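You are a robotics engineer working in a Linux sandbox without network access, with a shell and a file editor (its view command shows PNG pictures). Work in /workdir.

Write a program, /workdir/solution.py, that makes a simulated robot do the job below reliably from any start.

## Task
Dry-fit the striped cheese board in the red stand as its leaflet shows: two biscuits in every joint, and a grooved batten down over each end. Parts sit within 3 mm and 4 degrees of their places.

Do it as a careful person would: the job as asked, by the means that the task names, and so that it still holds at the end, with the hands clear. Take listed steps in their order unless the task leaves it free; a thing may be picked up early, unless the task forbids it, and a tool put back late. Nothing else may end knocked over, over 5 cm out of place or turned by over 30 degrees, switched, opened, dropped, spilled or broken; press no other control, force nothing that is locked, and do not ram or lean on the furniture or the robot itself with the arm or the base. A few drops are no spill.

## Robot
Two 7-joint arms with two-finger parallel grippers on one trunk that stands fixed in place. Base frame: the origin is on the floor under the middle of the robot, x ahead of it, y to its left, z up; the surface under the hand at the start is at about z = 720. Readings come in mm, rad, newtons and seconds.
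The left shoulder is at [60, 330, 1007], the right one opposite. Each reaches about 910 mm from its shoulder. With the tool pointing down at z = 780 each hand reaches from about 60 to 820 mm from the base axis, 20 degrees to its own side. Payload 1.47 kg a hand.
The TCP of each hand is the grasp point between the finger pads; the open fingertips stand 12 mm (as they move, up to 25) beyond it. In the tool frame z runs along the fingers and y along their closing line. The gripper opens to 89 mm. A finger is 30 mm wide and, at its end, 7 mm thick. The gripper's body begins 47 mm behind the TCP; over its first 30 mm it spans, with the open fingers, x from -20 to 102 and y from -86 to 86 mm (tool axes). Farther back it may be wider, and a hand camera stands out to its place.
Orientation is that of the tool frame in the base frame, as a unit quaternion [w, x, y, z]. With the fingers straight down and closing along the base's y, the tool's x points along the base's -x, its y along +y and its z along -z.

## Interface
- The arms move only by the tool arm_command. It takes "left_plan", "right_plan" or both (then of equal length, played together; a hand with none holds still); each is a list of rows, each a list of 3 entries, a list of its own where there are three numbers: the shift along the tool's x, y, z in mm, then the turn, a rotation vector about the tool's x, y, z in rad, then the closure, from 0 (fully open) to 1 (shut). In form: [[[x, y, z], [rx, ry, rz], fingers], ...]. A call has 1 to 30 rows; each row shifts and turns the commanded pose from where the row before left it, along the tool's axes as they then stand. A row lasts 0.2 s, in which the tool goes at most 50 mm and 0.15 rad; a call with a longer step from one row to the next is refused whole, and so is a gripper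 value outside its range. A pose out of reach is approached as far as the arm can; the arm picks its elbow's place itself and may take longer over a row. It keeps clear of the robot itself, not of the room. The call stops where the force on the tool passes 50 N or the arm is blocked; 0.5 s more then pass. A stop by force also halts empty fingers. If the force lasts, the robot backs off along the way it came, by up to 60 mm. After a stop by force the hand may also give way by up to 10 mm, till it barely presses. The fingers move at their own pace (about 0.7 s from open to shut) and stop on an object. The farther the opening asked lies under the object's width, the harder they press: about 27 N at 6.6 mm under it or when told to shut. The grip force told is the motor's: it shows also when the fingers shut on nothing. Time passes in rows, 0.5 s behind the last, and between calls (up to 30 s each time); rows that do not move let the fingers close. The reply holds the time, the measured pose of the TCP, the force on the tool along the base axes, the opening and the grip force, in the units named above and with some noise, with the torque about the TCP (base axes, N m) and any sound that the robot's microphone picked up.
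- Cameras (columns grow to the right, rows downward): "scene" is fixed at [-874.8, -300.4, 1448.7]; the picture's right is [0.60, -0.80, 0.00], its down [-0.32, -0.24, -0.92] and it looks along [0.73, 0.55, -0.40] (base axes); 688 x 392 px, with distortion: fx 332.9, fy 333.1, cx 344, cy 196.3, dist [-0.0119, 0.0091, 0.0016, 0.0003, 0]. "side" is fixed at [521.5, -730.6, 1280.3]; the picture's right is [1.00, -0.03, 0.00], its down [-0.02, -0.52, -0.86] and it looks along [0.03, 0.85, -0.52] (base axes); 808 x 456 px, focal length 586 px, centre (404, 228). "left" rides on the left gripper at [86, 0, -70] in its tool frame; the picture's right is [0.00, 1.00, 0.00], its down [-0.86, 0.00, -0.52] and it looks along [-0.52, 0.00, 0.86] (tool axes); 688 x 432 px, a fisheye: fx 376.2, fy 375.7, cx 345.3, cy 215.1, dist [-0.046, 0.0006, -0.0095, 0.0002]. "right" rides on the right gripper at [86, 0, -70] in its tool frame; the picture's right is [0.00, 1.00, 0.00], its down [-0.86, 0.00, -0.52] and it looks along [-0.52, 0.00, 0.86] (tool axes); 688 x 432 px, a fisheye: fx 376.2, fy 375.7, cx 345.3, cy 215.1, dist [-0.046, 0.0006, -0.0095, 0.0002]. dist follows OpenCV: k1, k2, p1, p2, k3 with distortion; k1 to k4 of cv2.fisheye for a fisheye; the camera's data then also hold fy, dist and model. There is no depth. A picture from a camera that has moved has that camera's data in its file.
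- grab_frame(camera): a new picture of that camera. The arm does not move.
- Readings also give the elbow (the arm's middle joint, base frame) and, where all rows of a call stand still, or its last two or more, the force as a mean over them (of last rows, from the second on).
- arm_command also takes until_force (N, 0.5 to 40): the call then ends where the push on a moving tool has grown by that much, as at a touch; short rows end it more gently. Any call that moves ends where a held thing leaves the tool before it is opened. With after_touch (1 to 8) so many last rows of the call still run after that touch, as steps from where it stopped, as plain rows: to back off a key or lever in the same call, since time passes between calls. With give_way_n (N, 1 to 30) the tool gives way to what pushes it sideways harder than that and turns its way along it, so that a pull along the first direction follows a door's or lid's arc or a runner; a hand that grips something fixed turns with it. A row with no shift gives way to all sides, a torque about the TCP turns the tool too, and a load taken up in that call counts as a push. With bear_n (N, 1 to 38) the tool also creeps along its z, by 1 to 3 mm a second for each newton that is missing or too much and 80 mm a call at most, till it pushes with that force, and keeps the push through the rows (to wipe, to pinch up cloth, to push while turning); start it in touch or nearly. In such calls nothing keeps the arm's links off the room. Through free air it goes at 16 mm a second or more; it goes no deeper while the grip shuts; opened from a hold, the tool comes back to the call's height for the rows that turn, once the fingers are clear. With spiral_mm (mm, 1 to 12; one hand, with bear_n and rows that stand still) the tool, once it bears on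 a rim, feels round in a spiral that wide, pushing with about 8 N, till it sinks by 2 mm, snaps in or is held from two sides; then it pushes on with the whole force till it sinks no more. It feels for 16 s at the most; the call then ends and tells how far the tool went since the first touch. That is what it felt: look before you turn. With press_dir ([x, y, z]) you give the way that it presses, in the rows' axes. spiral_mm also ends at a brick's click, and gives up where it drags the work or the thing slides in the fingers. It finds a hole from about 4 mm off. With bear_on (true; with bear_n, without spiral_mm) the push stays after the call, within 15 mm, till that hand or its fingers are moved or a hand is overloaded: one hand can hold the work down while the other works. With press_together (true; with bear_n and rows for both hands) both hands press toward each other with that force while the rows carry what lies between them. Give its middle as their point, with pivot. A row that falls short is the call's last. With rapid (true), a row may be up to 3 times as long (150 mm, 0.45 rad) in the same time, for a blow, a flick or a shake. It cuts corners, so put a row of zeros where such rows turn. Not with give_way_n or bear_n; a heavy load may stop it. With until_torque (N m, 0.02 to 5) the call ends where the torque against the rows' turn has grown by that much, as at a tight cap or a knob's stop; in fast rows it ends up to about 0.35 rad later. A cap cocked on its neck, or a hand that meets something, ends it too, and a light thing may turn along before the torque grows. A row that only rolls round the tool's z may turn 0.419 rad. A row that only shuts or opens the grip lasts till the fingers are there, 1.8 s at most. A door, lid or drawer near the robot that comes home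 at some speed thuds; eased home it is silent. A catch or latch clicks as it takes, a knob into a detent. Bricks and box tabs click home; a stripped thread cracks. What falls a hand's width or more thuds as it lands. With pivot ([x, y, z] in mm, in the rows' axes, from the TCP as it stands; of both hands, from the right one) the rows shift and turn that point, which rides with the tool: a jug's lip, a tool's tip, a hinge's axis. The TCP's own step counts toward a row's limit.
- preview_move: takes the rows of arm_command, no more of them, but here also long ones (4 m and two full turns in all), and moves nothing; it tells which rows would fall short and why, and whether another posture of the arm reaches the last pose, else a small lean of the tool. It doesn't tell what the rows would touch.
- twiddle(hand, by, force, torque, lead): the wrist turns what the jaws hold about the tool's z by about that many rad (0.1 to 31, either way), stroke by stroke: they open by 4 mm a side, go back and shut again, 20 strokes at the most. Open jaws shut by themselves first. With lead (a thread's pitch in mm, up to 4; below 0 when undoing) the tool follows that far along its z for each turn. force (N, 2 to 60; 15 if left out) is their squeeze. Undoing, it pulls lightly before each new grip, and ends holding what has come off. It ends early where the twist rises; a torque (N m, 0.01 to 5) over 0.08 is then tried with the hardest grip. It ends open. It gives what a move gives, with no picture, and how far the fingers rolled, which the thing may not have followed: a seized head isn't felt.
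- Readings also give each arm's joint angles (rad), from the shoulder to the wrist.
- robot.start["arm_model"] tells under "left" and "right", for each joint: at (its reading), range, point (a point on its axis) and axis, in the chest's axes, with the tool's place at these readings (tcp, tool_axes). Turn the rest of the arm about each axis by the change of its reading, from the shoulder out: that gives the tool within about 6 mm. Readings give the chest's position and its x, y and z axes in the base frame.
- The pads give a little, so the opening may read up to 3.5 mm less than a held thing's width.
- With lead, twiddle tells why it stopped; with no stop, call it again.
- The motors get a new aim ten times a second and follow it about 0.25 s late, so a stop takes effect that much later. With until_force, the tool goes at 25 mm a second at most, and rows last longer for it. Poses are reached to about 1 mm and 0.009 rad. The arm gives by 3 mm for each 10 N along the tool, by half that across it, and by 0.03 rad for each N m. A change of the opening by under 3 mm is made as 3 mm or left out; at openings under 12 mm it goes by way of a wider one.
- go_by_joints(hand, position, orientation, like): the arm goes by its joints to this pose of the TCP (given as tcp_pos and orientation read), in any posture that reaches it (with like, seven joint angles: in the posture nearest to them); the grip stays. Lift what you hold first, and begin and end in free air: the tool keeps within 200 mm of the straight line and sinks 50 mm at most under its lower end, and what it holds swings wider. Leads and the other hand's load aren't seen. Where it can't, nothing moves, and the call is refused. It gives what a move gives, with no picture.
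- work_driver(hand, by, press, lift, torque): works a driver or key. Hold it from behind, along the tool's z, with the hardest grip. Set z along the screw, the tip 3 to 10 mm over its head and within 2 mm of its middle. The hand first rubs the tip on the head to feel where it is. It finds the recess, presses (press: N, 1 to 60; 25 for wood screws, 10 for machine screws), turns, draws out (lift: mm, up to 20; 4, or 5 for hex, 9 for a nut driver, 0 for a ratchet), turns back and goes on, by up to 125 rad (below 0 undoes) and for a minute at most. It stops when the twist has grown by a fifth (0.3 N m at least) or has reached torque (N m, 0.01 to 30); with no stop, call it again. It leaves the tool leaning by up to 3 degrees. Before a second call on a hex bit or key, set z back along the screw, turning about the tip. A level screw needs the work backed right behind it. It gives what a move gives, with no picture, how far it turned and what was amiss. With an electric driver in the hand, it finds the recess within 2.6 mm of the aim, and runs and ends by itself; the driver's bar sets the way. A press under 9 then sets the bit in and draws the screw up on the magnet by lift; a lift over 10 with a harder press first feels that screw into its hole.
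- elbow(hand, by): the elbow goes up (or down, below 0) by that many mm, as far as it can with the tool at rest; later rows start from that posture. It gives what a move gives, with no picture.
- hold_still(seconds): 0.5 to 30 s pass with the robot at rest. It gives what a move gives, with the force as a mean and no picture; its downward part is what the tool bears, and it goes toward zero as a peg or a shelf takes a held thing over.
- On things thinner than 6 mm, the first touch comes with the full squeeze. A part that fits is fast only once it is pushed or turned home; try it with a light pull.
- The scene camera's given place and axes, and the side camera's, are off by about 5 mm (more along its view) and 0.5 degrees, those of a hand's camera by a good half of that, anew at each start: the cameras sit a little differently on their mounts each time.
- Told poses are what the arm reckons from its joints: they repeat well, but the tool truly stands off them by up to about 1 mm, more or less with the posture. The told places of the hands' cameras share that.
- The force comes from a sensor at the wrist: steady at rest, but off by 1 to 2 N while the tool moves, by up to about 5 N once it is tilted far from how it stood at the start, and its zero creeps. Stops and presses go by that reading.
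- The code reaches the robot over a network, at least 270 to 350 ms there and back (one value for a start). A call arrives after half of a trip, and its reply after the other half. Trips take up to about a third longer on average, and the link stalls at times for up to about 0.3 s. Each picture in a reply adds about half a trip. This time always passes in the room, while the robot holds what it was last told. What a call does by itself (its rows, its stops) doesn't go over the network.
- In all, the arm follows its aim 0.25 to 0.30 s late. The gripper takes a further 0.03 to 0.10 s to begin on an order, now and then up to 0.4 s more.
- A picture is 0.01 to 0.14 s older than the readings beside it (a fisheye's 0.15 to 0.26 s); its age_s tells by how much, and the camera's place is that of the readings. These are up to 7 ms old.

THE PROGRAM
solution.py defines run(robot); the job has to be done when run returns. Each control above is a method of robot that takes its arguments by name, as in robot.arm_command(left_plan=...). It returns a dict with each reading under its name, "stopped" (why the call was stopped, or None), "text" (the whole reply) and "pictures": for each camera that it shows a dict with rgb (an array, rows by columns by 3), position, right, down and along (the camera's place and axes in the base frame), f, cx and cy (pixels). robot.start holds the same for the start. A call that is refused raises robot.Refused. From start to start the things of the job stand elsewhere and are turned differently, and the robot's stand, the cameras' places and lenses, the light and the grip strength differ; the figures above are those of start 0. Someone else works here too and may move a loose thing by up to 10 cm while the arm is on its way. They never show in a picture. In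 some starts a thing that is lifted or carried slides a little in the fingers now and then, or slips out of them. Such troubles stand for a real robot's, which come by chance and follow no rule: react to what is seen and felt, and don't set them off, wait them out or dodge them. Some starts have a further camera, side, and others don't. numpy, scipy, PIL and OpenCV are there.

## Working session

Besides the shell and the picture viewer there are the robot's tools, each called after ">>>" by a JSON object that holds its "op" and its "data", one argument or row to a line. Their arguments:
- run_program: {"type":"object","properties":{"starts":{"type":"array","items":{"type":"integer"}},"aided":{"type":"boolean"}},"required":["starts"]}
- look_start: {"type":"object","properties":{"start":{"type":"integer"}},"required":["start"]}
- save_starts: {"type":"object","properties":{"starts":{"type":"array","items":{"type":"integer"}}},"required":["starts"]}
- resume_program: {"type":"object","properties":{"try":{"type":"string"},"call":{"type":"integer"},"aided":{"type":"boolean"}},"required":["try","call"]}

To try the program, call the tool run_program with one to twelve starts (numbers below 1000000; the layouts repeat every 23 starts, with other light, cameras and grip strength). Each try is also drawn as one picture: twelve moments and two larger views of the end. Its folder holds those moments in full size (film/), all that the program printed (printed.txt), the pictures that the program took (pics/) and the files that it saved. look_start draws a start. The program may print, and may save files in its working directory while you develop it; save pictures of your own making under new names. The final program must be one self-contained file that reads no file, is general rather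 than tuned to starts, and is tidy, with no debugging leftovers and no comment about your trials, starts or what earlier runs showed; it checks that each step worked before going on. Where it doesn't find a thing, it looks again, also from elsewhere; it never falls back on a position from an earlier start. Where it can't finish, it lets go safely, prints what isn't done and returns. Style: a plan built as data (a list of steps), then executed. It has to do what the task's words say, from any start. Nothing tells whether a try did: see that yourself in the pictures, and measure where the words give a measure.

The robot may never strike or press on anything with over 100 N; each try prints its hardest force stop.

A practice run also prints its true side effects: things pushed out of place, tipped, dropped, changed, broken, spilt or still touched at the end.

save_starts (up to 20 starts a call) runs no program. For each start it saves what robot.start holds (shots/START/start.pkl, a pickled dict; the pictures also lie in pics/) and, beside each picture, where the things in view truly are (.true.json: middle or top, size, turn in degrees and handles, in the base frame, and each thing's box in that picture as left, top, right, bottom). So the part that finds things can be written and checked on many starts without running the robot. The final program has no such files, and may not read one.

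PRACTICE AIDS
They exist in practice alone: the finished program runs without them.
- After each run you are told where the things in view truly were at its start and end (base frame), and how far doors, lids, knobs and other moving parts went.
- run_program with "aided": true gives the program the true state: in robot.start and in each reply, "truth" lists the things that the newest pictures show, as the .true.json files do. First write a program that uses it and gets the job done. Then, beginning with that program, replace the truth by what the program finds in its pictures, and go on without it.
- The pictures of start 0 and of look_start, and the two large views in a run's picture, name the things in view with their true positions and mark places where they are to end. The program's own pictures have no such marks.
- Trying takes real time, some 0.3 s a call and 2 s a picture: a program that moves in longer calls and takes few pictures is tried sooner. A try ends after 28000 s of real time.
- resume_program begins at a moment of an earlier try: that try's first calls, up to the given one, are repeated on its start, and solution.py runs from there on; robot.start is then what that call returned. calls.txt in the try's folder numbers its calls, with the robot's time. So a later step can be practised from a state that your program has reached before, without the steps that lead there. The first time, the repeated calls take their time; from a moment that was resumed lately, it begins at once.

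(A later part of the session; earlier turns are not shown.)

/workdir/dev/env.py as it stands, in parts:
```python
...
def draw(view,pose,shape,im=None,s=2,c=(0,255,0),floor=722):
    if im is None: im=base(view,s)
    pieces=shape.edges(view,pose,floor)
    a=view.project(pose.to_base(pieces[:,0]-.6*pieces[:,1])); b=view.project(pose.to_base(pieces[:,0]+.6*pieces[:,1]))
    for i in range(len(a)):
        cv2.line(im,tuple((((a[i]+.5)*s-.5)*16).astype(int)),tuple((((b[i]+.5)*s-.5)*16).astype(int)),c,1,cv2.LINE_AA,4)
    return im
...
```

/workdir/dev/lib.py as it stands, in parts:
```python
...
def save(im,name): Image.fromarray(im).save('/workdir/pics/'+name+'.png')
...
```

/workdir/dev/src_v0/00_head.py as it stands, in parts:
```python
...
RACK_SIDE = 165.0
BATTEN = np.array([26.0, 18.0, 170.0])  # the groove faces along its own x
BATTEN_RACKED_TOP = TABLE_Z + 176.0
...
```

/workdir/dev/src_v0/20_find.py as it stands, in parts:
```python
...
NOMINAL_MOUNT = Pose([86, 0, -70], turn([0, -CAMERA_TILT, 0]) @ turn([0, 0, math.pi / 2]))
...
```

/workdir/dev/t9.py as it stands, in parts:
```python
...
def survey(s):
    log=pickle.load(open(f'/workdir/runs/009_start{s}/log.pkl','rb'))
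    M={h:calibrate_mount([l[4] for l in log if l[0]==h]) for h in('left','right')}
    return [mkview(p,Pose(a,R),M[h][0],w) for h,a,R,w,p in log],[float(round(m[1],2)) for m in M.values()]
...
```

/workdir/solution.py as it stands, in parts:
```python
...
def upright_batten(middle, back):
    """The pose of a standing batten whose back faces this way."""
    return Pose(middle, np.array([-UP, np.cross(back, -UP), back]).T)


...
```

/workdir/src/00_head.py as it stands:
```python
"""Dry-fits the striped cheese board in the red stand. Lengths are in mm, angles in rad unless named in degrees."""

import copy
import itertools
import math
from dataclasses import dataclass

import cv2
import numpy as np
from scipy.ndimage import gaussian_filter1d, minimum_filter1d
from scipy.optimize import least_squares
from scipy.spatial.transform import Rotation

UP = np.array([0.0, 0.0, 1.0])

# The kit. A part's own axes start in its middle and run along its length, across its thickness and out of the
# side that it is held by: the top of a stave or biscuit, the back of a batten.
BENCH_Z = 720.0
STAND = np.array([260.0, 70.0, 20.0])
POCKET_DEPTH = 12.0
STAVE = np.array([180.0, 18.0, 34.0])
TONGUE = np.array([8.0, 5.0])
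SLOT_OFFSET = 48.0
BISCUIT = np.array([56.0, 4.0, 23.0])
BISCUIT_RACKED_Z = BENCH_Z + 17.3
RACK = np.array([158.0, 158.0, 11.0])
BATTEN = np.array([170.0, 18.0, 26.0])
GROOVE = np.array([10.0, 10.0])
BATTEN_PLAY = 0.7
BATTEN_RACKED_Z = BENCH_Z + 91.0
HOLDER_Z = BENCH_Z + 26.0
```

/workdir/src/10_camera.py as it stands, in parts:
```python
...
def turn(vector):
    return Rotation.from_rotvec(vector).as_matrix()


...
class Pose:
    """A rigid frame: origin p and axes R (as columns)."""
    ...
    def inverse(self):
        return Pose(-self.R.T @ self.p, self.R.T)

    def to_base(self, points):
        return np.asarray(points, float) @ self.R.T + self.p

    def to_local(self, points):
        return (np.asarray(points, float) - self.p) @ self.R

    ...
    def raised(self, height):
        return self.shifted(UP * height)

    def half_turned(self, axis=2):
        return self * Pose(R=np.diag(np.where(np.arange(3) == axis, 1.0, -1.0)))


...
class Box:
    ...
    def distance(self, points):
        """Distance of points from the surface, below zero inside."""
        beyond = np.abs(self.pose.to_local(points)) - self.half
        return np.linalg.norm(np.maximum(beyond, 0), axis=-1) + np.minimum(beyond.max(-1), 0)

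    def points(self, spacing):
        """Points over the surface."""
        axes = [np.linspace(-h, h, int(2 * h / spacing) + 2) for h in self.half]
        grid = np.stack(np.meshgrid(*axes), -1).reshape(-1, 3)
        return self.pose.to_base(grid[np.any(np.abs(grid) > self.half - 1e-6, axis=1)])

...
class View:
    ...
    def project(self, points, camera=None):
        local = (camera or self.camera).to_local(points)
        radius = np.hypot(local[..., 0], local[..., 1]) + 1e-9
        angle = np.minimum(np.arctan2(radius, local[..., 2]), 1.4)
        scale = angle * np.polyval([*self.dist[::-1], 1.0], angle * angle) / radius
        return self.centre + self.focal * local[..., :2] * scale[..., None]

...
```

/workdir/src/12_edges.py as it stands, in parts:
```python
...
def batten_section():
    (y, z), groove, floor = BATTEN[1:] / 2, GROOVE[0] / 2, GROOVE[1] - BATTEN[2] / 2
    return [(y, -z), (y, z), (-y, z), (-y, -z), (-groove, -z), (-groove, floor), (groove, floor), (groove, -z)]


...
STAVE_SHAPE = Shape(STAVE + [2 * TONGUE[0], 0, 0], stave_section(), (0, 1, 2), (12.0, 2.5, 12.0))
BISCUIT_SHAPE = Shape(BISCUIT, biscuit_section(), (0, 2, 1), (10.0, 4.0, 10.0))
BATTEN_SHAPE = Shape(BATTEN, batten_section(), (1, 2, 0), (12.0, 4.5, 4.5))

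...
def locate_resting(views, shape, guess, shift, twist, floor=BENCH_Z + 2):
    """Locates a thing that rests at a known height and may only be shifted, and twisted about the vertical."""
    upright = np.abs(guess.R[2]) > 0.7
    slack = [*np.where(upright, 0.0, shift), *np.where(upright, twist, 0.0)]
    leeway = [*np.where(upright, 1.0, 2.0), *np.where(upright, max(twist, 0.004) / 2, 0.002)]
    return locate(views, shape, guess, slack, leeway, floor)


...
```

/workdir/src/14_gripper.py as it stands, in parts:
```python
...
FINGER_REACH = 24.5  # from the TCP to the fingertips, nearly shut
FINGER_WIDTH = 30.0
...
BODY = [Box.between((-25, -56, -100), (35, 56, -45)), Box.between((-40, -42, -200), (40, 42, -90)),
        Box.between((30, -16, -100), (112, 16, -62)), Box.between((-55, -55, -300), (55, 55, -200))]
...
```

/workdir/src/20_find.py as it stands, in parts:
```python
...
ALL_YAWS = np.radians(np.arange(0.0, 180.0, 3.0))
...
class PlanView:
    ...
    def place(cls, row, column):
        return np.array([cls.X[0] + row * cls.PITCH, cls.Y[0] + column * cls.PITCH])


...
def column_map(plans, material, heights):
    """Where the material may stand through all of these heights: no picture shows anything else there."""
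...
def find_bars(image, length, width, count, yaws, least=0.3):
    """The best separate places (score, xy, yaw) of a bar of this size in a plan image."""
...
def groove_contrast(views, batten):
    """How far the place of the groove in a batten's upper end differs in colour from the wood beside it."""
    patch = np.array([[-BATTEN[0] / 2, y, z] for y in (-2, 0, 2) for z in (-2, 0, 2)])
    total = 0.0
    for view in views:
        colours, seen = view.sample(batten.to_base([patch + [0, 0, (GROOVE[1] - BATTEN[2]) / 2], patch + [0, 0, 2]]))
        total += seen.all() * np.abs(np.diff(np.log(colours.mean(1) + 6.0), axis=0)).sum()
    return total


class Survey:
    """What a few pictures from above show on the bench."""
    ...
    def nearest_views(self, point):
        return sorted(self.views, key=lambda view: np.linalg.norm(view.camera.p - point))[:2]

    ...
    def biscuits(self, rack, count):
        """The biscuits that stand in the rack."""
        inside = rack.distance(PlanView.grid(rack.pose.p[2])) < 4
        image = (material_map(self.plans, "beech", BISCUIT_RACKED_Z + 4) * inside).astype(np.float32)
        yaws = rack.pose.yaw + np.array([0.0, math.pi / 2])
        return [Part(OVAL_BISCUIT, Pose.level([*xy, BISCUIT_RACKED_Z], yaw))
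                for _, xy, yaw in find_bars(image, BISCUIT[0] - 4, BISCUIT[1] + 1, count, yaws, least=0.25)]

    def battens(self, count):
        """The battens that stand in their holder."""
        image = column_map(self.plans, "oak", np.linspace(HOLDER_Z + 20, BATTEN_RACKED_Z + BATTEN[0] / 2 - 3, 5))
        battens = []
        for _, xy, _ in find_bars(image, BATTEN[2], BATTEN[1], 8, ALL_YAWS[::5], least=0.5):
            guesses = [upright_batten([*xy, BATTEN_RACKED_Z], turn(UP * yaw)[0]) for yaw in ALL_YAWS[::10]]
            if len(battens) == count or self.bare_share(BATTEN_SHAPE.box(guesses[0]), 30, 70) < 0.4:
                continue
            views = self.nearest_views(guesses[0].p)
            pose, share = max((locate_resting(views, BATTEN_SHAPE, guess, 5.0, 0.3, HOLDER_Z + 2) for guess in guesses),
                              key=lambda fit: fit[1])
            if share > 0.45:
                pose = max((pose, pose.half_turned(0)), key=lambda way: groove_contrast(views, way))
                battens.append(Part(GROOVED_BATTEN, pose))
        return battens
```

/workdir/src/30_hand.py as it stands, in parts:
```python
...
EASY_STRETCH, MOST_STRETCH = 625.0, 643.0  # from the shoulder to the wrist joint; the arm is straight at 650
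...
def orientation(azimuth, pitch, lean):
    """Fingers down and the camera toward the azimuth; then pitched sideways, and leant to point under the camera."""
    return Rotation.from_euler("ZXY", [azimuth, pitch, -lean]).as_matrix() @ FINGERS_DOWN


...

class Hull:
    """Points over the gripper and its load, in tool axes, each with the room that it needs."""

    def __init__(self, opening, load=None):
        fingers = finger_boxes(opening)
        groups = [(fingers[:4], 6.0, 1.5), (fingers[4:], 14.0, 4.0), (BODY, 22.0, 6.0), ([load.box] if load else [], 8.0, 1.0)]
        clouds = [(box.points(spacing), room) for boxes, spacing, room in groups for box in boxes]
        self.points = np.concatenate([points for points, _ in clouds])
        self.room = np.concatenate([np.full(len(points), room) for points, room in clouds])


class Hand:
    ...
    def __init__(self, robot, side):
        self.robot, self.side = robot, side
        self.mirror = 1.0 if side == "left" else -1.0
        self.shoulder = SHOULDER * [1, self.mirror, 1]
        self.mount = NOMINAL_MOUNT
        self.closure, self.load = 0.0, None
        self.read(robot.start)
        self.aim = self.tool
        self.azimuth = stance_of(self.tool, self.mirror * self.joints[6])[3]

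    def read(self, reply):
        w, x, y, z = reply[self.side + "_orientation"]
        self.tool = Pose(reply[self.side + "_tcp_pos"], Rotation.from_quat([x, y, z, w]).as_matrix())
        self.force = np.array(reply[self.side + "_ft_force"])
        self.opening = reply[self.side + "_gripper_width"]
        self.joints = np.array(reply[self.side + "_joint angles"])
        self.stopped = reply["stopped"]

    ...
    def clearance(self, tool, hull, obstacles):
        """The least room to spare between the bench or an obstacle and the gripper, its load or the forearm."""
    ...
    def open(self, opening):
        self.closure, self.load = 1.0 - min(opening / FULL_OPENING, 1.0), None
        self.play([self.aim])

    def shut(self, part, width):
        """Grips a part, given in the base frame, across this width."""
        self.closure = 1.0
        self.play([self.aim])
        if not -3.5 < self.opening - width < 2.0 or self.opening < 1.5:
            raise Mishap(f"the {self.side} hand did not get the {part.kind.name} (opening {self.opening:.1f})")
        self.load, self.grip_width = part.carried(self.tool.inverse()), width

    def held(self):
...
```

View /workdir/start0/pics/000_scene.png

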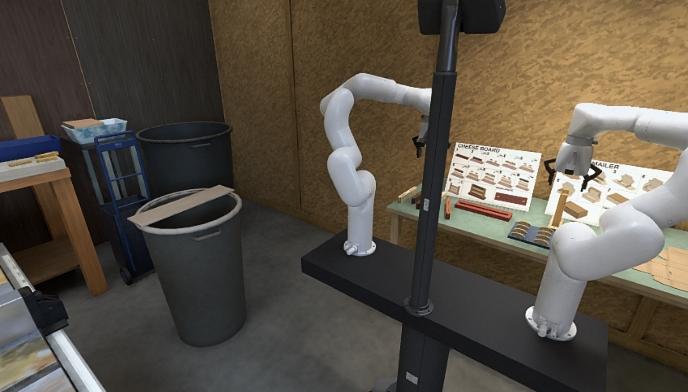

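View /workdir/start0/pics/000_side.png

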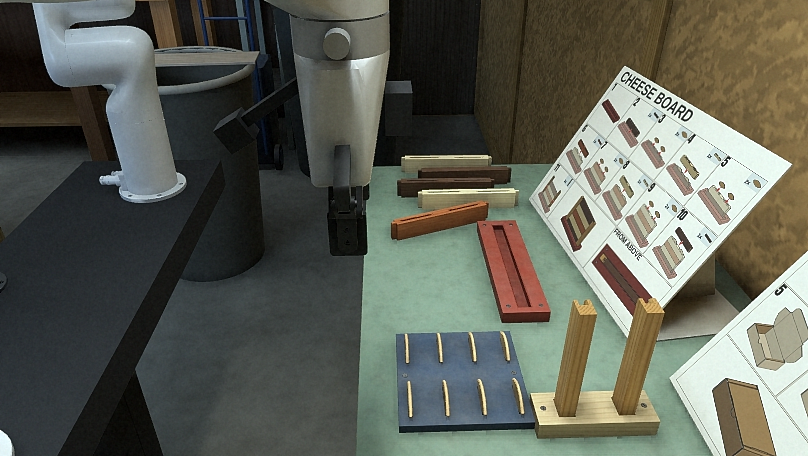

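```bash
cd /workdir && sed -i 's/inside = rack.distance(PlanView.grid(rack.pose.p\[2\])) < 4/inside = rack.grown([-3, -3, 9]).distance(PlanView.grid(rack.pose.p[2])) < 0/' src/20_find.py && python3 dev/t9.py 0 1 3 5 10 11 13 14 15 17 18 19 20; cat dev/t8.py; ls runs; cat dev/x4.py dev/x5.py dev/xbase.py
```

```text
0 [725.6  50. ] pl 690,370,0; sl 645,319,0; ma 685,269,0; ch 625,190,21; ma 658,429,-1 | b 8 1.0 | 729,-310,-88; 799,-311,-91 7s
1 [725.1 -49. ] pl 762,288,11; sl 798,1,96; ma 618,210,176; ma 504,-53,84; ch 593,-41,72 | b 8 2.2 | 731,-309,-89; 801,-310,-89 6s
3 [ 723.9 -100.9] ch 807,-43,86; sl 618,8,41; ma 703,110,176; ma 715,158,2; pl 745,221,3 | b 8 2.2 | 729,-310,-91; 799,-311,-91 6s
5 [724.4  47.2] sl 683,312,0; ch 793,117,89; pl 678,387,16; ma 587,152,48; ma 689,265,174 | b 8 2.2 | 730,-310,-88; 800,-310,-92 7s
10 [724.7   0.8] pl 657,301,5; ch 819,41,63; sl 681,213,25; ma 574,43,60; ma 677,362,9 | b 8 2.2 | 730,-310,-89; 800,-310,-82 6s
11 [ 725.3 -100.1] pl 685,234,15; sl 539,-73,94; ma 710,130,17; ma 542,173,101; ch 642,-72,77 | b 8 2.2 | 729,-309,-89; 799,-309,-90 7s
13 [724.7  50. ] ch 818,164,74; pl 717,354,6; sl 603,61,124; ma 653,273,159; ma 684,420,7 | b 8 2.2 | 729,-310,-88; 799,-311,-91 7s
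14 [724.8   0.7] pl 687,309,1; sl 549,110,84; ma 695,237,7; ma 747,368,169; ch 699,172,0 | b 8 4.1 | 730,-309,-89; 801,-309,-91 7s
15 [724.5 100.6] pl 605,380,175; ch 826,109,92; sl 737,314,167; ma 592,119,78; ma 702,459,168 | b 8 1.0 | 800,-310,-91; 730,-310,-88 7s
17 [724.7  51.6] pl 690,405,15; sl 687,313,178; ma 691,216,13; ma 541,267,98; ch 623,25,92 | b 8 2.2 | 729,-310,-89; 799,-311,-91 7s
18 [724.1   0.2] pl 675,304,8; sl 716,246,0; ma 576,-10,121; ch 730,181,165; ma 780,370,170 | b 8 2.2 | 729,-310,-89; 798,-310,-81 7s
19 [775.6   0.6] sl 751,256,178; pl 649,303,2; ma 711,192,163; ma 696,368,8; ch 619,-32,46 | b 8 2.2 | 780,-310,-89; 850,-309,-79 6s
20 [724.6  51.5] ch 822,97,106; sl 582,12,131; pl 604,352,6; ma 644,418,169; ma 597,244,153 | b 8 2.2 | 730,-311,-88; 800,-311,-91 7s
exec(open('/workdir/dev/env.py').read())
st=pickle.load(open('shots/21/start.pkl','rb'))
M={h:calibrate_mount([st['pictures'][h]])[0] for h in('left','right')}
T0={h:Pose(st[h+'_tcp_pos'],q2R(st[h+'_orientation'])).inverse()*told(st['pictures'][h]) for h in M}
def V(run,n,h,w):
    p=rp(run,n); return mkview(p,told(p)*T0[h].inverse(),M[h],w)
ims=[]
t=time.time()
v=V(6,81,'right',20); g=Pose.level([549,-146,737.3],np.pi/2); p,q=locate_resting([v],BISCUIT_SHAPE,g,5,0.1,732); show('bisc',p,g,q); ims.append(draw(v,p,BISCUIT_SHAPE,floor=732))
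v0=V(6,85,'right',4); G=v0.tool.inverse()*p
for n in (85,91,94):
    v=V(6,n,'right',4); g=v.tool*G; v2=copy.copy(v); v2.hidden=v.hidden*0; p,q=locate_held(v2,BISCUIT_SHAPE,g); show('held',p,g,q)
    if n>85:
        im=draw(v,p,BISCUIT_SHAPE); g=Pose.level([725,50,745],np.pi/2); p,q=locate_resting([v],STAVE_SHAPE,g,3,0.02,742); show('stave',p,g,q); ims.append(draw(v,p,STAVE_SHAPE,im,floor=742))
        g=Pose.level([725,50,730],np.pi/2); p,q=locate_resting([v],STAND_SHAPE,g,3,0.02); show('stand',p,g,q)
v0=V(6,140,'left',18); G=v0.tool.inverse()*Pose.level([725,50,779],-np.pi/2)
for n in(136,138,140):
    v=V(6,n,'left',18); g=v.tool*G; v2=copy.copy(v); v2.hidden=v.hidden*0; p,q=locate_held(v2,STAVE_SHAPE,g); show('held',p,g,q)
    if n==136:
        v=v.behind([STAVE_SHAPE.box(p).grown(1)]); im=draw(v,p,STAVE_SHAPE)
        g=Pose.level([725,50,745],np.pi/2); p,q=locate_resting([v],STAVE_SHAPE,g,3,0.02,742); show('stave',p,g,q); ims.append(draw(v,p,STAVE_SHAPE,im,floor=742))
v=V(6,146,'left',30); g=Pose.level([725,50,779],np.pi/2); p,q=locate_resting([v],STAVE_SHAPE,g,3,0.02,765); show('stave',p,g,q); ims.append(draw(v,p,STAVE_SHAPE))
g=Pose.level([725,50,730],np.pi/2); p,q=locate_resting([v],STAND_SHAPE,g,3,0.02); show('stand',p,g,q)
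Rb=np.array([[0,0,-1],[1,0,0],[0,-1,0]]).T
for n in(43,45):
    v=V(4,n,'right',88.8); im=None
    for x in(730,800):
        g=Pose([x,-260,811],Rb); p,q=locate_resting([v],BATTEN_SHAPE,g,6,0.15,748); show('batten',p,g,q); im=draw(v,p,BATTEN_SHAPE,im,floor=748)
        p,q=locate_resting([v],BATTEN_SHAPE,g.half_turned(0),6,0.15,748); print('   flipped',q)
ims.append(im)
print(time.time()-t)
save(vst([hst([i[:,300:1100] for i in ims[:3]]),hst([i[:,300:1100] for i in ims[3:5]]+[ims[5][:,500:1300]])]),'a')
002_start1
004_start21
005_start21
006_start21
007_start1
007_start11
007_start6
007_start7
007_start9
008_start21
009_start0
009_start1
009_start10
009_start11
009_start13
009_start14
009_start15
009_start17
009_start18
009_start19
009_start20
009_start3
009_start5
def ori(az,lean): return tool(az-90,lean)
def run(robot):
    L=H(robot,'left'); R=H(robot,'right'); log=[]
    y0=[t for t in robot.start['truth'] if 'batten' in t['name']][0]['centre'][1]+310
    def path(h,p,az,lean,n):
        rows=[]; p0=h.cp.copy()
        for i in range(1,n+1):
            f=i/n; rows+=h.rows(p0+(np.array(p)-p0)*f,ori(h.az+(az-h.az)*f,h.lean+(lean-h.lean)*f),n=1)
        h.az,h.lean=az,lean
        return rows+[[[0,0,0],[0,0,0],0.]]*2
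    def snap(h):
        d=h.pic(); p=d['pictures'][h.side]; log.append((h.side,{k:v for k,v in h.d.items() if k not in('pictures','text','truth')},{k:v for k,v in p.items() if k!='rgb'}))
    def both(a,b,n):
        d=robot.arm_command(left_plan=path(L,*a,n),right_plan=path(R,*b,n)); L.read(d); R.read(d); snap(L); snap(R)
        print(L.q,R.q,d['stopped'])
    def one(h,p,az,lean):
        n=int(max(np.linalg.norm(np.array(p)-h.cp)/45,np.hypot(az-h.az,lean-h.lean)/7.5))+1
        h.send(path(h,p,az,lean,n)); snap(h)
    L.lean=R.lean=0
    print(L.q,R.q)
    L.az=-180 if L.q[6]<0 else 180; R.az=180 if R.q[6]<0 else -180
    both(([580,380,1030],0,31),([580,-60,1030],0,31),26)
    both(([620,180,1000],0,31),([580,-280,1030],0,31),6)
    if abs(y0)<=50:
        for h,s in((L,1),(R,-1)):
            o=R if h is L else L
            o.send(path(o,[480,-s*400,1030],0,20,12))
            for p,az,lean in [([690,0,920],0,31),([690,0,830],0,31),([640,0,850],0,60),([700,30,860],-45,31),([725,40,860],-90,31),([725,80,930],-90,31),([660,40,860],-90,31),([725,110,840],-90,52),([700,50,930],-90,20)]:
                one(h,[p[0],y0+s*p[1],p[2]],s*az,lean)
    pickle.dump((y0,log,robot.start['truth']),open('log.pkl','wb'))
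import time
def ori(az,lean,pitch=0): return tool(az-90,lean,pitch)
def stretch(p,R,S):
    z=R[:,2]; rel=p-247*z-S; a=rel@z
    return np.hypot(np.linalg.norm(rel-a*z)-76,a)
def run(robot):
    L=H(robot,'left'); R=H(robot,'right')
    def path(h,p,az,lean,n):
        rows=[]; p0=h.cp.copy()
        for i in range(1,n+1):
            f=i/n; rows+=h.rows(p0+(np.array(p)-p0)*f,ori(h.az+(az-h.az)*f,h.lean+(lean-h.lean)*f),n=1)
        h.az,h.lean=az,lean
        return rows
    L.lean=R.lean=0
    L.az=-180 if L.q[6]<0 else 180; R.az=180 if R.q[6]<0 else -180
    d=robot.arm_command(left_plan=path(L,[560,300,980],0,31,26),right_plan=path(R,[480,-400,1030],0,31,26)); L.read(d); R.read(d)
    print(list(d.keys()),d['text'])
    def prev(h,goals,full=False):
        sv=(h.cp.copy(),h.cR.copy(),h.az,h.lean); rows=[]
        for p,az,lean in goals: rows+=path(h,p,az,lean,3)
        st=stretch(h.cp,h.cR,np.array([60,330 if h is L else -330,1007]))
        h.cp,h.cR,h.az,h.lean=sv
        t=time.time(); d=robot.preview_move(**{h.side+'_plan':rows})
        if full: print(d)
        print(goals[-1],'stretch %.0f'%st,'%.1fs'%(time.time()-t),d['text'][:420])
    prev(L,[([725,0,800],-90,35)],True)
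    prev(L,[([725,-160,800],-90,35)],True)
    for y in(-70,-90,-110,-130): prev(L,[([725,y,770],-90,35)])
    for y in(-110,-130,-150): prev(L,[([725,y,770],-90,50)])
    for az in(90,120,150,-170,-200,-230): prev(L,[([600,200,850],az,0)])
    prev(L,[([600,100,900],120,-60),([725,220,1010],90,-60),([725,220,825],90,-60)])
    prev(R,[([730,-420,830],-90,-35),([725,-210,1010],-90,-35)])
    prev(R,[([800,-410,890],0,20),([580,-100,930],90,20),([580,0,930],190,20)])
import numpy as np, pickle
from scipy.spatial.transform import Rotation as Rot
np.set_printoptions(precision=2,suppress=True,linewidth=150)
def tool(close_yaw,lean,pitch=0):
    c=np.radians(close_yaw); y=np.array([np.cos(c),np.sin(c),0]); z=np.array([0,0,-1.]); x=np.cross(y,z)
    R=np.array([x,y,z]).T
    return R@Rot.from_rotvec([np.radians(pitch),0,0]).as_matrix()@Rot.from_rotvec([0,np.radians(lean),0]).as_matrix()
def q2R(q): return Rot.from_quat([q[1],q[2],q[3],q[0]]).as_matrix()
def R2q(R):
    x,y,z,w=Rot.from_matrix(R).as_quat(); return [float(w),float(x),float(y),float(z)]
class H:
    def __init__(s,robot,side):
        s.r=robot; s.side=side; s.g=0.0; s.read(robot.start); s.cp,s.cR=s.p.copy(),s.R.copy()
    def read(s,d):
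        s.d=d; s.p=np.array(d[s.side+'_tcp_pos']); s.R=q2R(d[s.side+'_orientation']); s.f=np.array(d[s.side+'_ft_force']); s.q=np.array(d[s.side+'_joint angles']); s.w=d[s.side+'_gripper_width']
    def show(s,tag=''):
        print(tag,s.side,'t',s.d['time_s'],'p',s.p,'err',s.p-s.cp,'rot mrad',1000*Rot.from_matrix(s.R@s.cR.T).as_rotvec(),'f',s.f,'w',s.w,'q',s.q,'stop',s.d['stopped'],'pics',list(s.d.get('pictures',{})))
    def rows(s,p,R,step=45,n=None):
        rv=Rot.from_matrix(s.cR.T@R).as_rotvec(); d=np.array(p)-s.cp
        n=n or int(max(1,np.ceil(np.linalg.norm(d)/step),np.ceil(np.linalg.norm(rv)/0.14)))
        out=[];Q=s.cR
        for i in range(n):
            out.append([[float(v) for v in Q.T@d/n],[float(v) for v in rv/n],s.g]); Q=Q@Rot.from_rotvec(rv/n).as_matrix()
        s.cp=np.array(p,float); s.cR=R
        return out
    def send(s,rows,**k):
        for i in range(0,len(rows),30):
            s.read(s.r.arm_command(**{s.side+'_plan':rows[i:i+30]},**k))
        return s.d
    def go(s,p,R=None,step=45,n=None,**k):
        return s.send(s.rows(p,s.cR if R is None else R,step,n),**k)
    def grip(s,g):
        s.g=g; return s.send([[[0,0,0],[0,0,0],g]])
    def joints(s,p,R,like=None):
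        k={} if like is None else {'like':[float(v) for v in like]}
        s.read(s.r.go_by_joints(hand=s.side,position=[float(v) for v in p],orientation=R2q(R),**k)); s.cp=np.array(p,float); s.cR=R
    def pic(s): return s.r.grab_frame(camera=s.side)
```

```bash
cd /workdir && cp -r src dev/src_v1 && python3 - <<'EOF'
import re
def sub(f,a,b):
    s=open(f).read(); assert a in s,(f,a); open(f,'w').write(s.replace(a,b))
sub('src/00_head.py','''# The kit. A part's own axes start in its middle and run along its length, across its thickness and out of the
# side that it is held by: the top of a stave or biscuit, the back of a batten.
''','''# The kit. A part's own axes start in its middle and run, as it sits in the board, along the board, across it and up.
# A batten's x points out of its groove.
''')
sub('src/00_head.py','BATTEN = np.array([170.0, 18.0, 26.0])','BATTEN = np.array([26.0, 18.0, 170.0])')
sub('src/00_head.py','HOLDER_Z = BENCH_Z + 26.0','HOLDER = np.array([45.0, 150.0, 26.0])\nHOLDER_Z = BENCH_Z + HOLDER[2]')
sub('src/12_edges.py','''    (y, z), groove, floor = BATTEN[1:] / 2, GROOVE[0] / 2, GROOVE[1] - BATTEN[2] / 2
    return [(y, -z), (y, z), (-y, z), (-y, -z), (-groove, -z), (-groove, floor), (groove, floor), (groove, -z)]
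''','''    (x, y), floor, groove = BATTEN[:2] / 2, BATTEN[0] / 2 - GROOVE[0], GROOVE[1] / 2
    return [(x, y), (-x, y), (-x, -y), (x, -y), (x, -groove), (floor, -groove), (floor, groove), (x, groove)]
''')
sub('src/12_edges.py','(1, 2, 0), (12.0, 4.5, 4.5))','(0, 1, 2), (4.5, 4.5, 12.0))')
sub('src/20_find.py','''    patch = np.array([[-BATTEN[0] / 2, y, z] for y in (-2, 0, 2) for z in (-2, 0, 2)])''','''    patch = np.array([[x, y, BATTEN[2] / 2] for x in (-2, 0, 2) for y in (-2, 0, 2)])''')
sub('src/20_find.py','''[patch + [0, 0, (GROOVE[1] - BATTEN[2]) / 2], patch + [0, 0, 2]]''','''[patch + [(BATTEN[0] - GROOVE[0]) / 2, 0, 0], patch - [2, 0, 0]]''')
sub('src/20_find.py','BATTEN_RACKED_Z + BATTEN[0] / 2 - 3','BATTEN_RACKED_Z + BATTEN[2] / 2 - 3')
sub('src/20_find.py','find_bars(image, BATTEN[2], BATTEN[1], 8','find_bars(image, *BATTEN[:2], 8')
sub('src/20_find.py','upright_batten([*xy, BATTEN_RACKED_Z], turn(UP * yaw)[0])','Pose.level([*xy, BATTEN_RACKED_Z], yaw)')
sub('src/20_find.py','''                pose = max((pose, pose.half_turned(0)), key''','''                pose = Pose.level(pose.p, pose.yaw)
                pose = max((pose, pose.half_turned()), key''')
sub('src/30_hand.py','self.closure, self.load = 0.0, None\n        self.read','self.closure, self.load, self.grip_width = 0.0, None, 0.0\n        self.read')
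sub('src/30_hand.py','''        self.load, self.grip_width = part.carried(self.tool.inverse()), width
''','''        self.load, self.grip_width = Part(part.kind, between_pads(self.tool.inverse() * part.pose)), width
''')
sub('src/30_hand.py','''class Hull:''','''def between_pads(pose):
    """A pose in tool axes, centred and squared as the closing fingers leave it."""
    across = pose.R[:, np.abs(pose.R[1]).argmax()]
    return Pose(pose.p * [1, 0, 1], turn(np.cross(across * np.sign(across[1]), [0, 1, 0])) @ pose.R)


class Hull:''')
EOF
cat > src/16_parts.py <<'EOF'
# ---------------------------------------------------------------- the parts and the leaflet

@dataclass(eq=False)
class Kind:
    """A kind of part and how it is handled."""
    name: str
    wood: str
    shape: Shape
    symmetries: tuple  # the axes about which a half turn leaves it the same
    leans: tuple  # of the tool toward its far end, in degrees, best first
    spots: tuple  # for the fingertips, best first: how far along it and how far down its sides
    slack_axis: int  # about which it may be tilted a little as it goes in
    travel: float  # how far it goes down into its joint
    push: float  # the force that seats it, in N


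def stave_kind(name, wood, symmetries):
    spots = tuple((along, 19.0) for along in (0, -15, 15, -30, 30, -45))
    return Kind(name, wood, STAVE_SHAPE, symmetries, (38, 44, 50, 56, 30), spots, 0, POCKET_DEPTH, 8.0)


BOTTOM_STAVE = stave_kind("slotted walnut stave", "walnut", (2,))
TOP_STAVE = stave_kind("plain walnut stave", "walnut", (2,))
MAPLE_STAVE = stave_kind("maple stave", "maple", (0, 1, 2))
CHERRY_STAVE = stave_kind("cherry stave", "cherry", (0, 1, 2))
OVAL_BISCUIT = Kind("biscuit", "beech", BISCUIT_SHAPE, (0, 1, 2), (40, 46, 52, 58, 32, 24), ((3, 9.0),),
                    0, BISCUIT[2] / 2, 4.0)
GROOVED_BATTEN = Kind("batten", "oak", BATTEN_SHAPE, (0,), (42, 36, 48, 54, 30, 60, 68), ((-2, 48), (-2, 60), (-2, 72)),
                      2, BATTEN[2], 8.0)


@dataclass(eq=False)
class Part:
    kind: Kind
    pose: Pose
    free: bool = False  # on the bare bench, and not in a rack, holder or joint

    @property
    def box(self):
        return self.kind.shape.box(self.pose)

    def carried(self, frame):
        return Part(self.kind, frame * self.pose)

    def twins(self):
        """The poses in which it would look the same."""
        return [self.pose, *[self.pose.half_turned(axis) for axis in self.kind.symmetries]]


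@dataclass
class Step:
    """One step of the leaflet: a part, at its place in the stand's axes."""
    name: str
    part: Part


def leaflet_steps():
    steps, floor = [], STAND[2] / 2 - POCKET_DEPTH
    for level, kind in enumerate((BOTTOM_STAVE, MAPLE_STAVE, CHERRY_STAVE, MAPLE_STAVE, TOP_STAVE)):
        joint = floor + level * STAVE[2]
        for end, way in (("left", 1), ("right", -1)) if level else ():
            steps.append(Step(f"{end} biscuit of joint {level}", Part(OVAL_BISCUIT, Pose([way * SLOT_OFFSET, 0, joint]))))
        steps.append(Step(f"stave {level + 1}, the {kind.name}", Part(kind, Pose([0, 0, joint + STAVE[2] / 2]))))
    batten = Pose([-(STAVE[0] + BATTEN[0]) / 2 - BATTEN_PLAY, 0, floor + BATTEN[2] / 2])
    for end, yaw in (("right", 0.0), ("left", math.pi)):
        steps.append(Step(f"{end} batten", Part(GROOVED_BATTEN, Pose(R=turn(UP * yaw)) * batten)))
    return steps


EOF
cat > src/40_plan.py <<'EOF'
# ---------------------------------------------------------------- choosing grips

SIDES = [Pose(R=np.round(R)) for R in Rotation.create_group("O").as_matrix()]
FINGER_ROOM = 6.0  # between each open finger and the part
LIFT = 35.0
TIPPED = (0, 8, -8, 15, -15, 22, -22)  # degrees by which the fingers may tip a stave on the bench as they shut
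EASED = (0, 1, -1, 2, -2, 3, -3, 4, -4)  # degrees by which a part may be tilted on its way into a joint


@dataclass(eq=False)
class Grip:
    hand: Hand
    tool: Pose  # in the part's axes
    width: float
    depth: float
    cost: float


@dataclass(eq=False)
class Hold:
    """A grip on a part in one pose, which may be tilted from its resting pose for the arm to reach it."""
    grip: Grip
    part: Part
    tilt: float
    lift: float
    cost: float

    @property
    def tool(self):
        return tilted(self.part, self.tilt) * self.grip.tool

    @property
    def opening(self):
        return self.grip.width + 2 * FINGER_ROOM + self.part.free * STAVE[2] * abs(math.sin(math.radians(self.tilt)))

    def is_clear(self, obstacles):
        hull = Hull(self.opening)
        return all(self.grip.hand.clearance(self.tool.raised(height), hull, obstacles) >= 0
                   for height in np.linspace(0, self.lift, 4))


def tilted(part, degrees):
    """A part's pose when it is tilted about the edge by which it rests or enters its joint."""
    if not degrees:
        return part.pose
    half, angle = part.kind.shape.half, math.radians(degrees)
    pivot, R = np.array([half[0] - 4.0, 0, -half[2]]), turn(np.eye(3)[part.kind.slack_axis] * angle)
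    return part.pose * Pose(pivot - R @ pivot + UP * half[1] * abs(math.sin(angle)), R)


def side_grips(hands, kind, side, leans, spots):
    """Grips from the side that is the z of this frame, with the camera toward its x."""
    half = np.abs(side.R.T) @ kind.shape.half
    body = np.concatenate([box.points(10.0) for box in BODY[:3]])
    for (i, lean), (j, (along, depth)) in itertools.product(enumerate(np.radians(leans)), enumerate(spots)):
        R = orientation(0, 0, lean)
        tips = np.array([along, 0, half[2] - depth + FINGER_WIDTH / 2 * abs(math.sin(lean))])
        tool = Pose(tips - FINGER_REACH * R[:, 2], R)
        _, down, ahead = (tool * NOMINAL_MOUNT).to_local(half * [1, 0, 1])
        if Box(Pose(), half).distance(tool.to_base(body)).min() > 5.0:
            cost = i + j + 4.0 * (abs(down) > 0.58 * ahead)
            yield from (Grip(hand, side * tool, 2 * half[1], depth, cost) for hand in hands)


def fitting_grips(hands, kind):
    """The grips with which a part can go into the board."""
    return [grip for twin in Part(kind, Pose()).twins() for grip in side_grips(hands, kind, twin, kind.leans, kind.spots)]


def carrying_grips(hands, part):
    """Grips from above on a part as it rests."""
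    grips = []
    for side in SIDES:
        half = np.abs(side.R.T) @ part.kind.shape.half
        if (part.pose * side).R[2, 2] > 0.7 and half[1] < 20.0:
            spots = [(-share * half[0], min(19.0, 2 * half[2] - 2.0)) for share in ((0, 0.35, 0.7) if half[0] > 50 else (0,))]
            grips += side_grips(hands, part.kind, side, (25, 12, 38, 0), spots)
    return grips


def holds(grips, parts, tilts, lift):
    """The ways in which these grips reach a part in one of these poses, straight up from it too; cheapest first."""
    found = []
    for part, tilt in itertools.product(parts, tilts):
        pose = tilted(part, tilt)
        for grip in grips:
            hand, tool = grip.hand, pose * grip.tool
            if tool.R[2, 2] < -0.3:
                stretch = max(hand.stretch(tool), hand.stretch(tool.raised(lift)))
                if stretch <= MOST_STRETCH:
                    twist = abs(math.remainder(tool.yaw + 0.8 * hand.mirror, math.tau))
                    strain = max(0.0, stretch - EASY_STRETCH) / 5.0 + max(0.0, twist - 1.0)
                    found.append(Hold(grip, part, tilt, lift, strain + abs(tilt) * (0.25 if part.free else 3.0)))
    return sorted(found, key=lambda hold: hold.cost)


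def taking_holds(grips, part):
    may_tip = part.free and part.kind.shape is STAVE_SHAPE and abs(part.pose.R[2, 2]) > 0.9
    return holds(grips, [part], TIPPED if may_tip else (0,), LIFT)


def fitting_holds(grips, place):
    return holds(grips, [Part(place.kind, pose) for pose in place.twins()], EASED, place.kind.travel + 6.0)


def clear_holds(candidates, obstacles):
    """For each grip its cheapest hold that keeps clear of the obstacles."""
    best = {}
    for hold in candidates:
        if hold.grip not in best and hold.is_clear(obstacles):
            best[hold.grip] = hold
    return best


@dataclass
class Transfer:
    take: Hold
    put: Hold

    @property
    def cost(self):
        return self.take.grip.cost + self.take.cost + self.put.cost


def cheapest_transfer(takes, puts, obstacles):
    """The cheapest pair of holds with the same grip that both keep clear."""
    by_grip, clear = {}, functools.cache(lambda hold: hold.is_clear(obstacles))
    for put in puts:
        by_grip.setdefault(put.grip, []).append(put)
    transfers = [Transfer(take, put) for take in takes for put in by_grip.get(take.grip, ())]
    return next((t for t in sorted(transfers, key=lambda t: t.cost) if clear(t.take) and clear(t.put)), None)


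def plan_fitting(hands, part, place, obstacles):
    """How one hand brings a part from where it is to its place in the board, if any can."""
    grips = fitting_grips(hands, part.kind)
    return cheapest_transfer(taking_holds(grips, part), fitting_holds(grips, place), obstacles)


def best_grips(candidates, obstacles, count=3):
    """A few cheap, clear holds for each hand and way round."""
    groups = {}
    for hold in sorted(candidates, key=lambda hold: hold.grip.cost + hold.cost):
        group = groups.setdefault((hold.grip.hand, *np.sign(np.round(hold.grip.tool.R[:, 1]))), {})
        if len(group) < count and hold.grip not in group and hold.is_clear(obstacles):
            group[hold.grip] = hold
    return [hold for group in groups.values() for hold in group.values()]


def plan_setting_aside(takes, place, spots, hands, obstacles, later_obstacles):
    """How a part gets to one of these spots on the bench, from where it can later go to its place."""
    takes = best_grips(takes, obstacles)
    fits = best_grips(fitting_holds(fitting_grips(hands, place.kind), place), later_obstacles)
    options = []
    for spot in spots:
        downs = [Transfer(take, put) for take in takes for put in holds([take.grip], [spot], (0,), LIFT)]
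        ups = [Transfer(take, fit) for fit in fits for take in holds([fit.grip], [spot], (0,), LIFT)]
        if downs and ups:
            down, up = min(downs, key=lambda t: t.cost), min(ups, key=lambda t: t.cost)
            room = min(box.distance(spot.box.points(20.0)).min() for box in (*obstacles, *later_obstacles))
            if room > 25.0:
                options.append((down.cost + up.cost + max(0.0, 70.0 - room) / 15.0, down, up))
    return next((down for _, down, up in sorted(options, key=lambda option: option[0])
                 if down.put.is_clear(obstacles) and up.take.is_clear(later_obstacles)), None)


EOF
sed -i 's/^import copy$/import copy\nimport functools/' src/00_head.py
python3 dev/t9.py 0 1 3 5 10 11 13 14 15 17 18 19 20 | cut -d'|' -f3; python3 --version; python3 -c "
import pickle; s=pickle.load(open('shots/0/start.pkl','rb')); print([j['range'] for j in s['arm_model']['left']['joints']] if 'joints' in s['arm_model']['left'] else s['arm_model']['left'])"
```

```text
 729,-310,0; 799,-311,0 7s
 731,-309,0; 801,-310,0 6s
 729,-310,0; 799,-311,0 7s
 730,-310,0; 800,-310,0 6s
 730,-310,0; 800,-310,0 6s
 729,-309,0; 799,-309,0 6s
 729,-310,0; 799,-311,0 7s
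 730,-309,0; 801,-309,0 6s
 800,-310,0; 730,-310,0 7s
 729,-310,0; 799,-311,0 6s
 729,-310,0; 798,-310,0 6s
 780,-310,0; 856,-314,0 6s
 730,-311,0; 800,-311,0 6s
Python 3.13.15
{'at': [1.27147, -0.45012, -0.87424, 2.10818, -0.34941, 1.34705, -2.61276], 'range': [[-3.05433, 3.05433], [-2.02458, 2.05949], [-3.05433, 3.05433], [-0.05236, 3.15905], [-3.05433, 3.05433], [-1.65806, 3.10669], [-3.05433, 3.05433]], 'point': [[60.0, 330.0, 0.0], [60.0, 330.0, 0.0], [22.4, 451.8, 263.8], [69.8, 434.7, 278.5], [385.4, 280.7, 273.8], [385.4, 280.7, 273.8], [451.0, 242.2, 176.8]], 'axis': [[0.0, 0.0, -1.0], [0.9556, 0.2948, 0.0], [0.1282, -0.4157, -0.9004], [0.4095, 0.8491, -0.3337], [-0.8416, 0.4928, 0.2211], [0.5053, 0.8629, 0.0001], [-0.0008, 0.0003, 1.0]], 'slides': [False, False, False, False, False, False, False], 'tcp': [451.2, 242.2, 27.0], 'tool_axes': [[-1.0, 0.0009, -0.0008], [0.0009, 1.0, -0.0003], [0.0008, -0.0003, -1.0]]}
```

```bash
cd /workdir && cat > dev/t10.py <<'EOF'
__name__='x'
exec(open('/workdir/dev/t9.py').read())
V,q=survey(19); S=Survey(V); T=S.battens(2)
ims=[]
for v in S.nearest_views(T[0].pose.p):
    im=None
    for t in T: im=draw(v,t.pose,BATTEN_SHAPE,im,s=3,floor=748); 
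    u=v.project(T[0].pose.p)*3; ims.append(im[max(0,int(u[1])-400):int(u[1])+250,max(0,int(u[0])-350):int(u[0])+350])
image = column_map(S.plans, "oak", np.linspace(HOLDER_Z + 20, BATTEN_RACKED_Z + BATTEN[2] / 2 - 3, 5))
for sc,xy,yaw in find_bars(image, *BATTEN[:2], 8, ALL_YAWS[::5], least=0.5):
    print(sc,xy,yaw)
    for y in ALL_YAWS[::10]:
        g=Pose.level([*xy,BATTEN_RACKED_Z],y); p,q=locate_resting(S.nearest_views(g.p),BATTEN_SHAPE,g,5,.3,748); print('  ',p.p,np.degrees(p.yaw).round(),q)
save(hst(ims),'a')
EOF
python3 dev/t10.py
```

```text
0.8966754078865051 [ 780. -310.] 1.8325957145940461
   [ 784.67 -313.36  811.31] 4.0 0.5
   [ 782.53 -308.46  809.45] 47.0 0.5
   [ 782.91 -311.44  811.43] 76.0 0.568
   [ 780.49 -309.64  811.58] 90.0 0.6166666666666667
   [ 779.54 -309.01  810.8 ] 101.0 0.53125
   [ 782.85 -307.68  810.91] 140.0 0.28125
0.8031075596809387 [ 850. -310.] 2.0943951023931953
   [ 856.24 -313.79  810.29] 5.0 0.7066666666666667
   [ 845.23 -308.08  810.19] 49.0 0.3076923076923077
   [ 851.85 -310.47  811.71] 76.0 0.48598130841121495
   [ 851.15 -310.05  810.95] 87.0 0.6078431372549019
   [ 849.62 -309.14  811.92] 101.0 0.5555555555555556
   [ 844.17 -311.01  811.52] 167.0 0.3333333333333333
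0.6205160617828369 [934. 426.] 1.5707963267948966
   [930.07 422.48 811.  ] 11.0 0.0
   [934.07 423.82 811.  ] 18.0 0.0
   [933.78 425.17 811.  ] 76.0 0.0
   [931.76 425.87 811.  ] 102.0 0.0
   [927.73 427.46 811.  ] 129.0 0.0
   [929.96 427.22 811.  ] 129.0 0.0
0.572536051273346 [940. 650.] 0.0
   [939.74 652.7  811.  ] 1.0 0.0
   [939.89 653.05 811.  ] 15.0 0.0
   [936.84 650.81 811.  ] 72.0 0.0
   [936.91 648.35 811.  ] 80.0 0.0
   [940.81 654.96 811.  ] 116.0 0.0
   [942.1  655.02 811.  ] 131.0 0.0
0.5624951720237732 [ 942. -354.] 1.0471975511965976
   [ 941.06 -356.75  811.  ] -13.0 0.0
   [ 944.33 -347.35  811.  ] 37.0 0.0
   [ 947.6  -354.18  811.  ] 48.0 0.0
   [ 940.97 -358.87  811.  ] 103.0 0.0
   [ 939.86 -360.53  811.  ] 134.0 0.0
   [ 943.63 -360.19  811.  ] 161.0 0.0
0.5560650825500488 [782. 650.] 0.0
   [786.34 655.5  811.09] 10.0 0.13333333333333333
   [778.95 650.08 810.79] 29.0 0.18478260869565216
   [786.34 651.14 811.62] 74.0 0.18181818181818182
   [781.13 647.03 811.55] 88.0 0.17204301075268819
   [777.86 653.04 811.34] 106.0 0.16483516483516483
   [784.84 651.51 810.15] 141.0 0.17721518987341772
0.5469630360603333 [784. 422.] 0.0
   [785.97 416.84 811.37] -4.0 0.14893617021276595
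   [788.12 422.61 811.21] 26.0 0.18
   [778.55 419.49 811.03] 77.0 0.15625
   [784.02 420.97 810.97] 85.0 0.1875
   [785.12 424.88 811.65] 134.0 0.125
   [779.07 421.16 811.41] 161.0 0.20353982300884957
0.5195702314376831 [938. 480.] 1.3089969389957472
   [939.56 477.59 811.  ] -2.0 0.0
   [930.66 481.36 811.  ] 22.0 0.0
   [939.02 477.76 811.  ] 74.0 0.0
   [938.14 474.52 811.  ] 89.0 0.0
   [937.97 484.97 811.  ] 104.0 0.0
   [940.43 480.31 811.  ] 132.0 0.0
```

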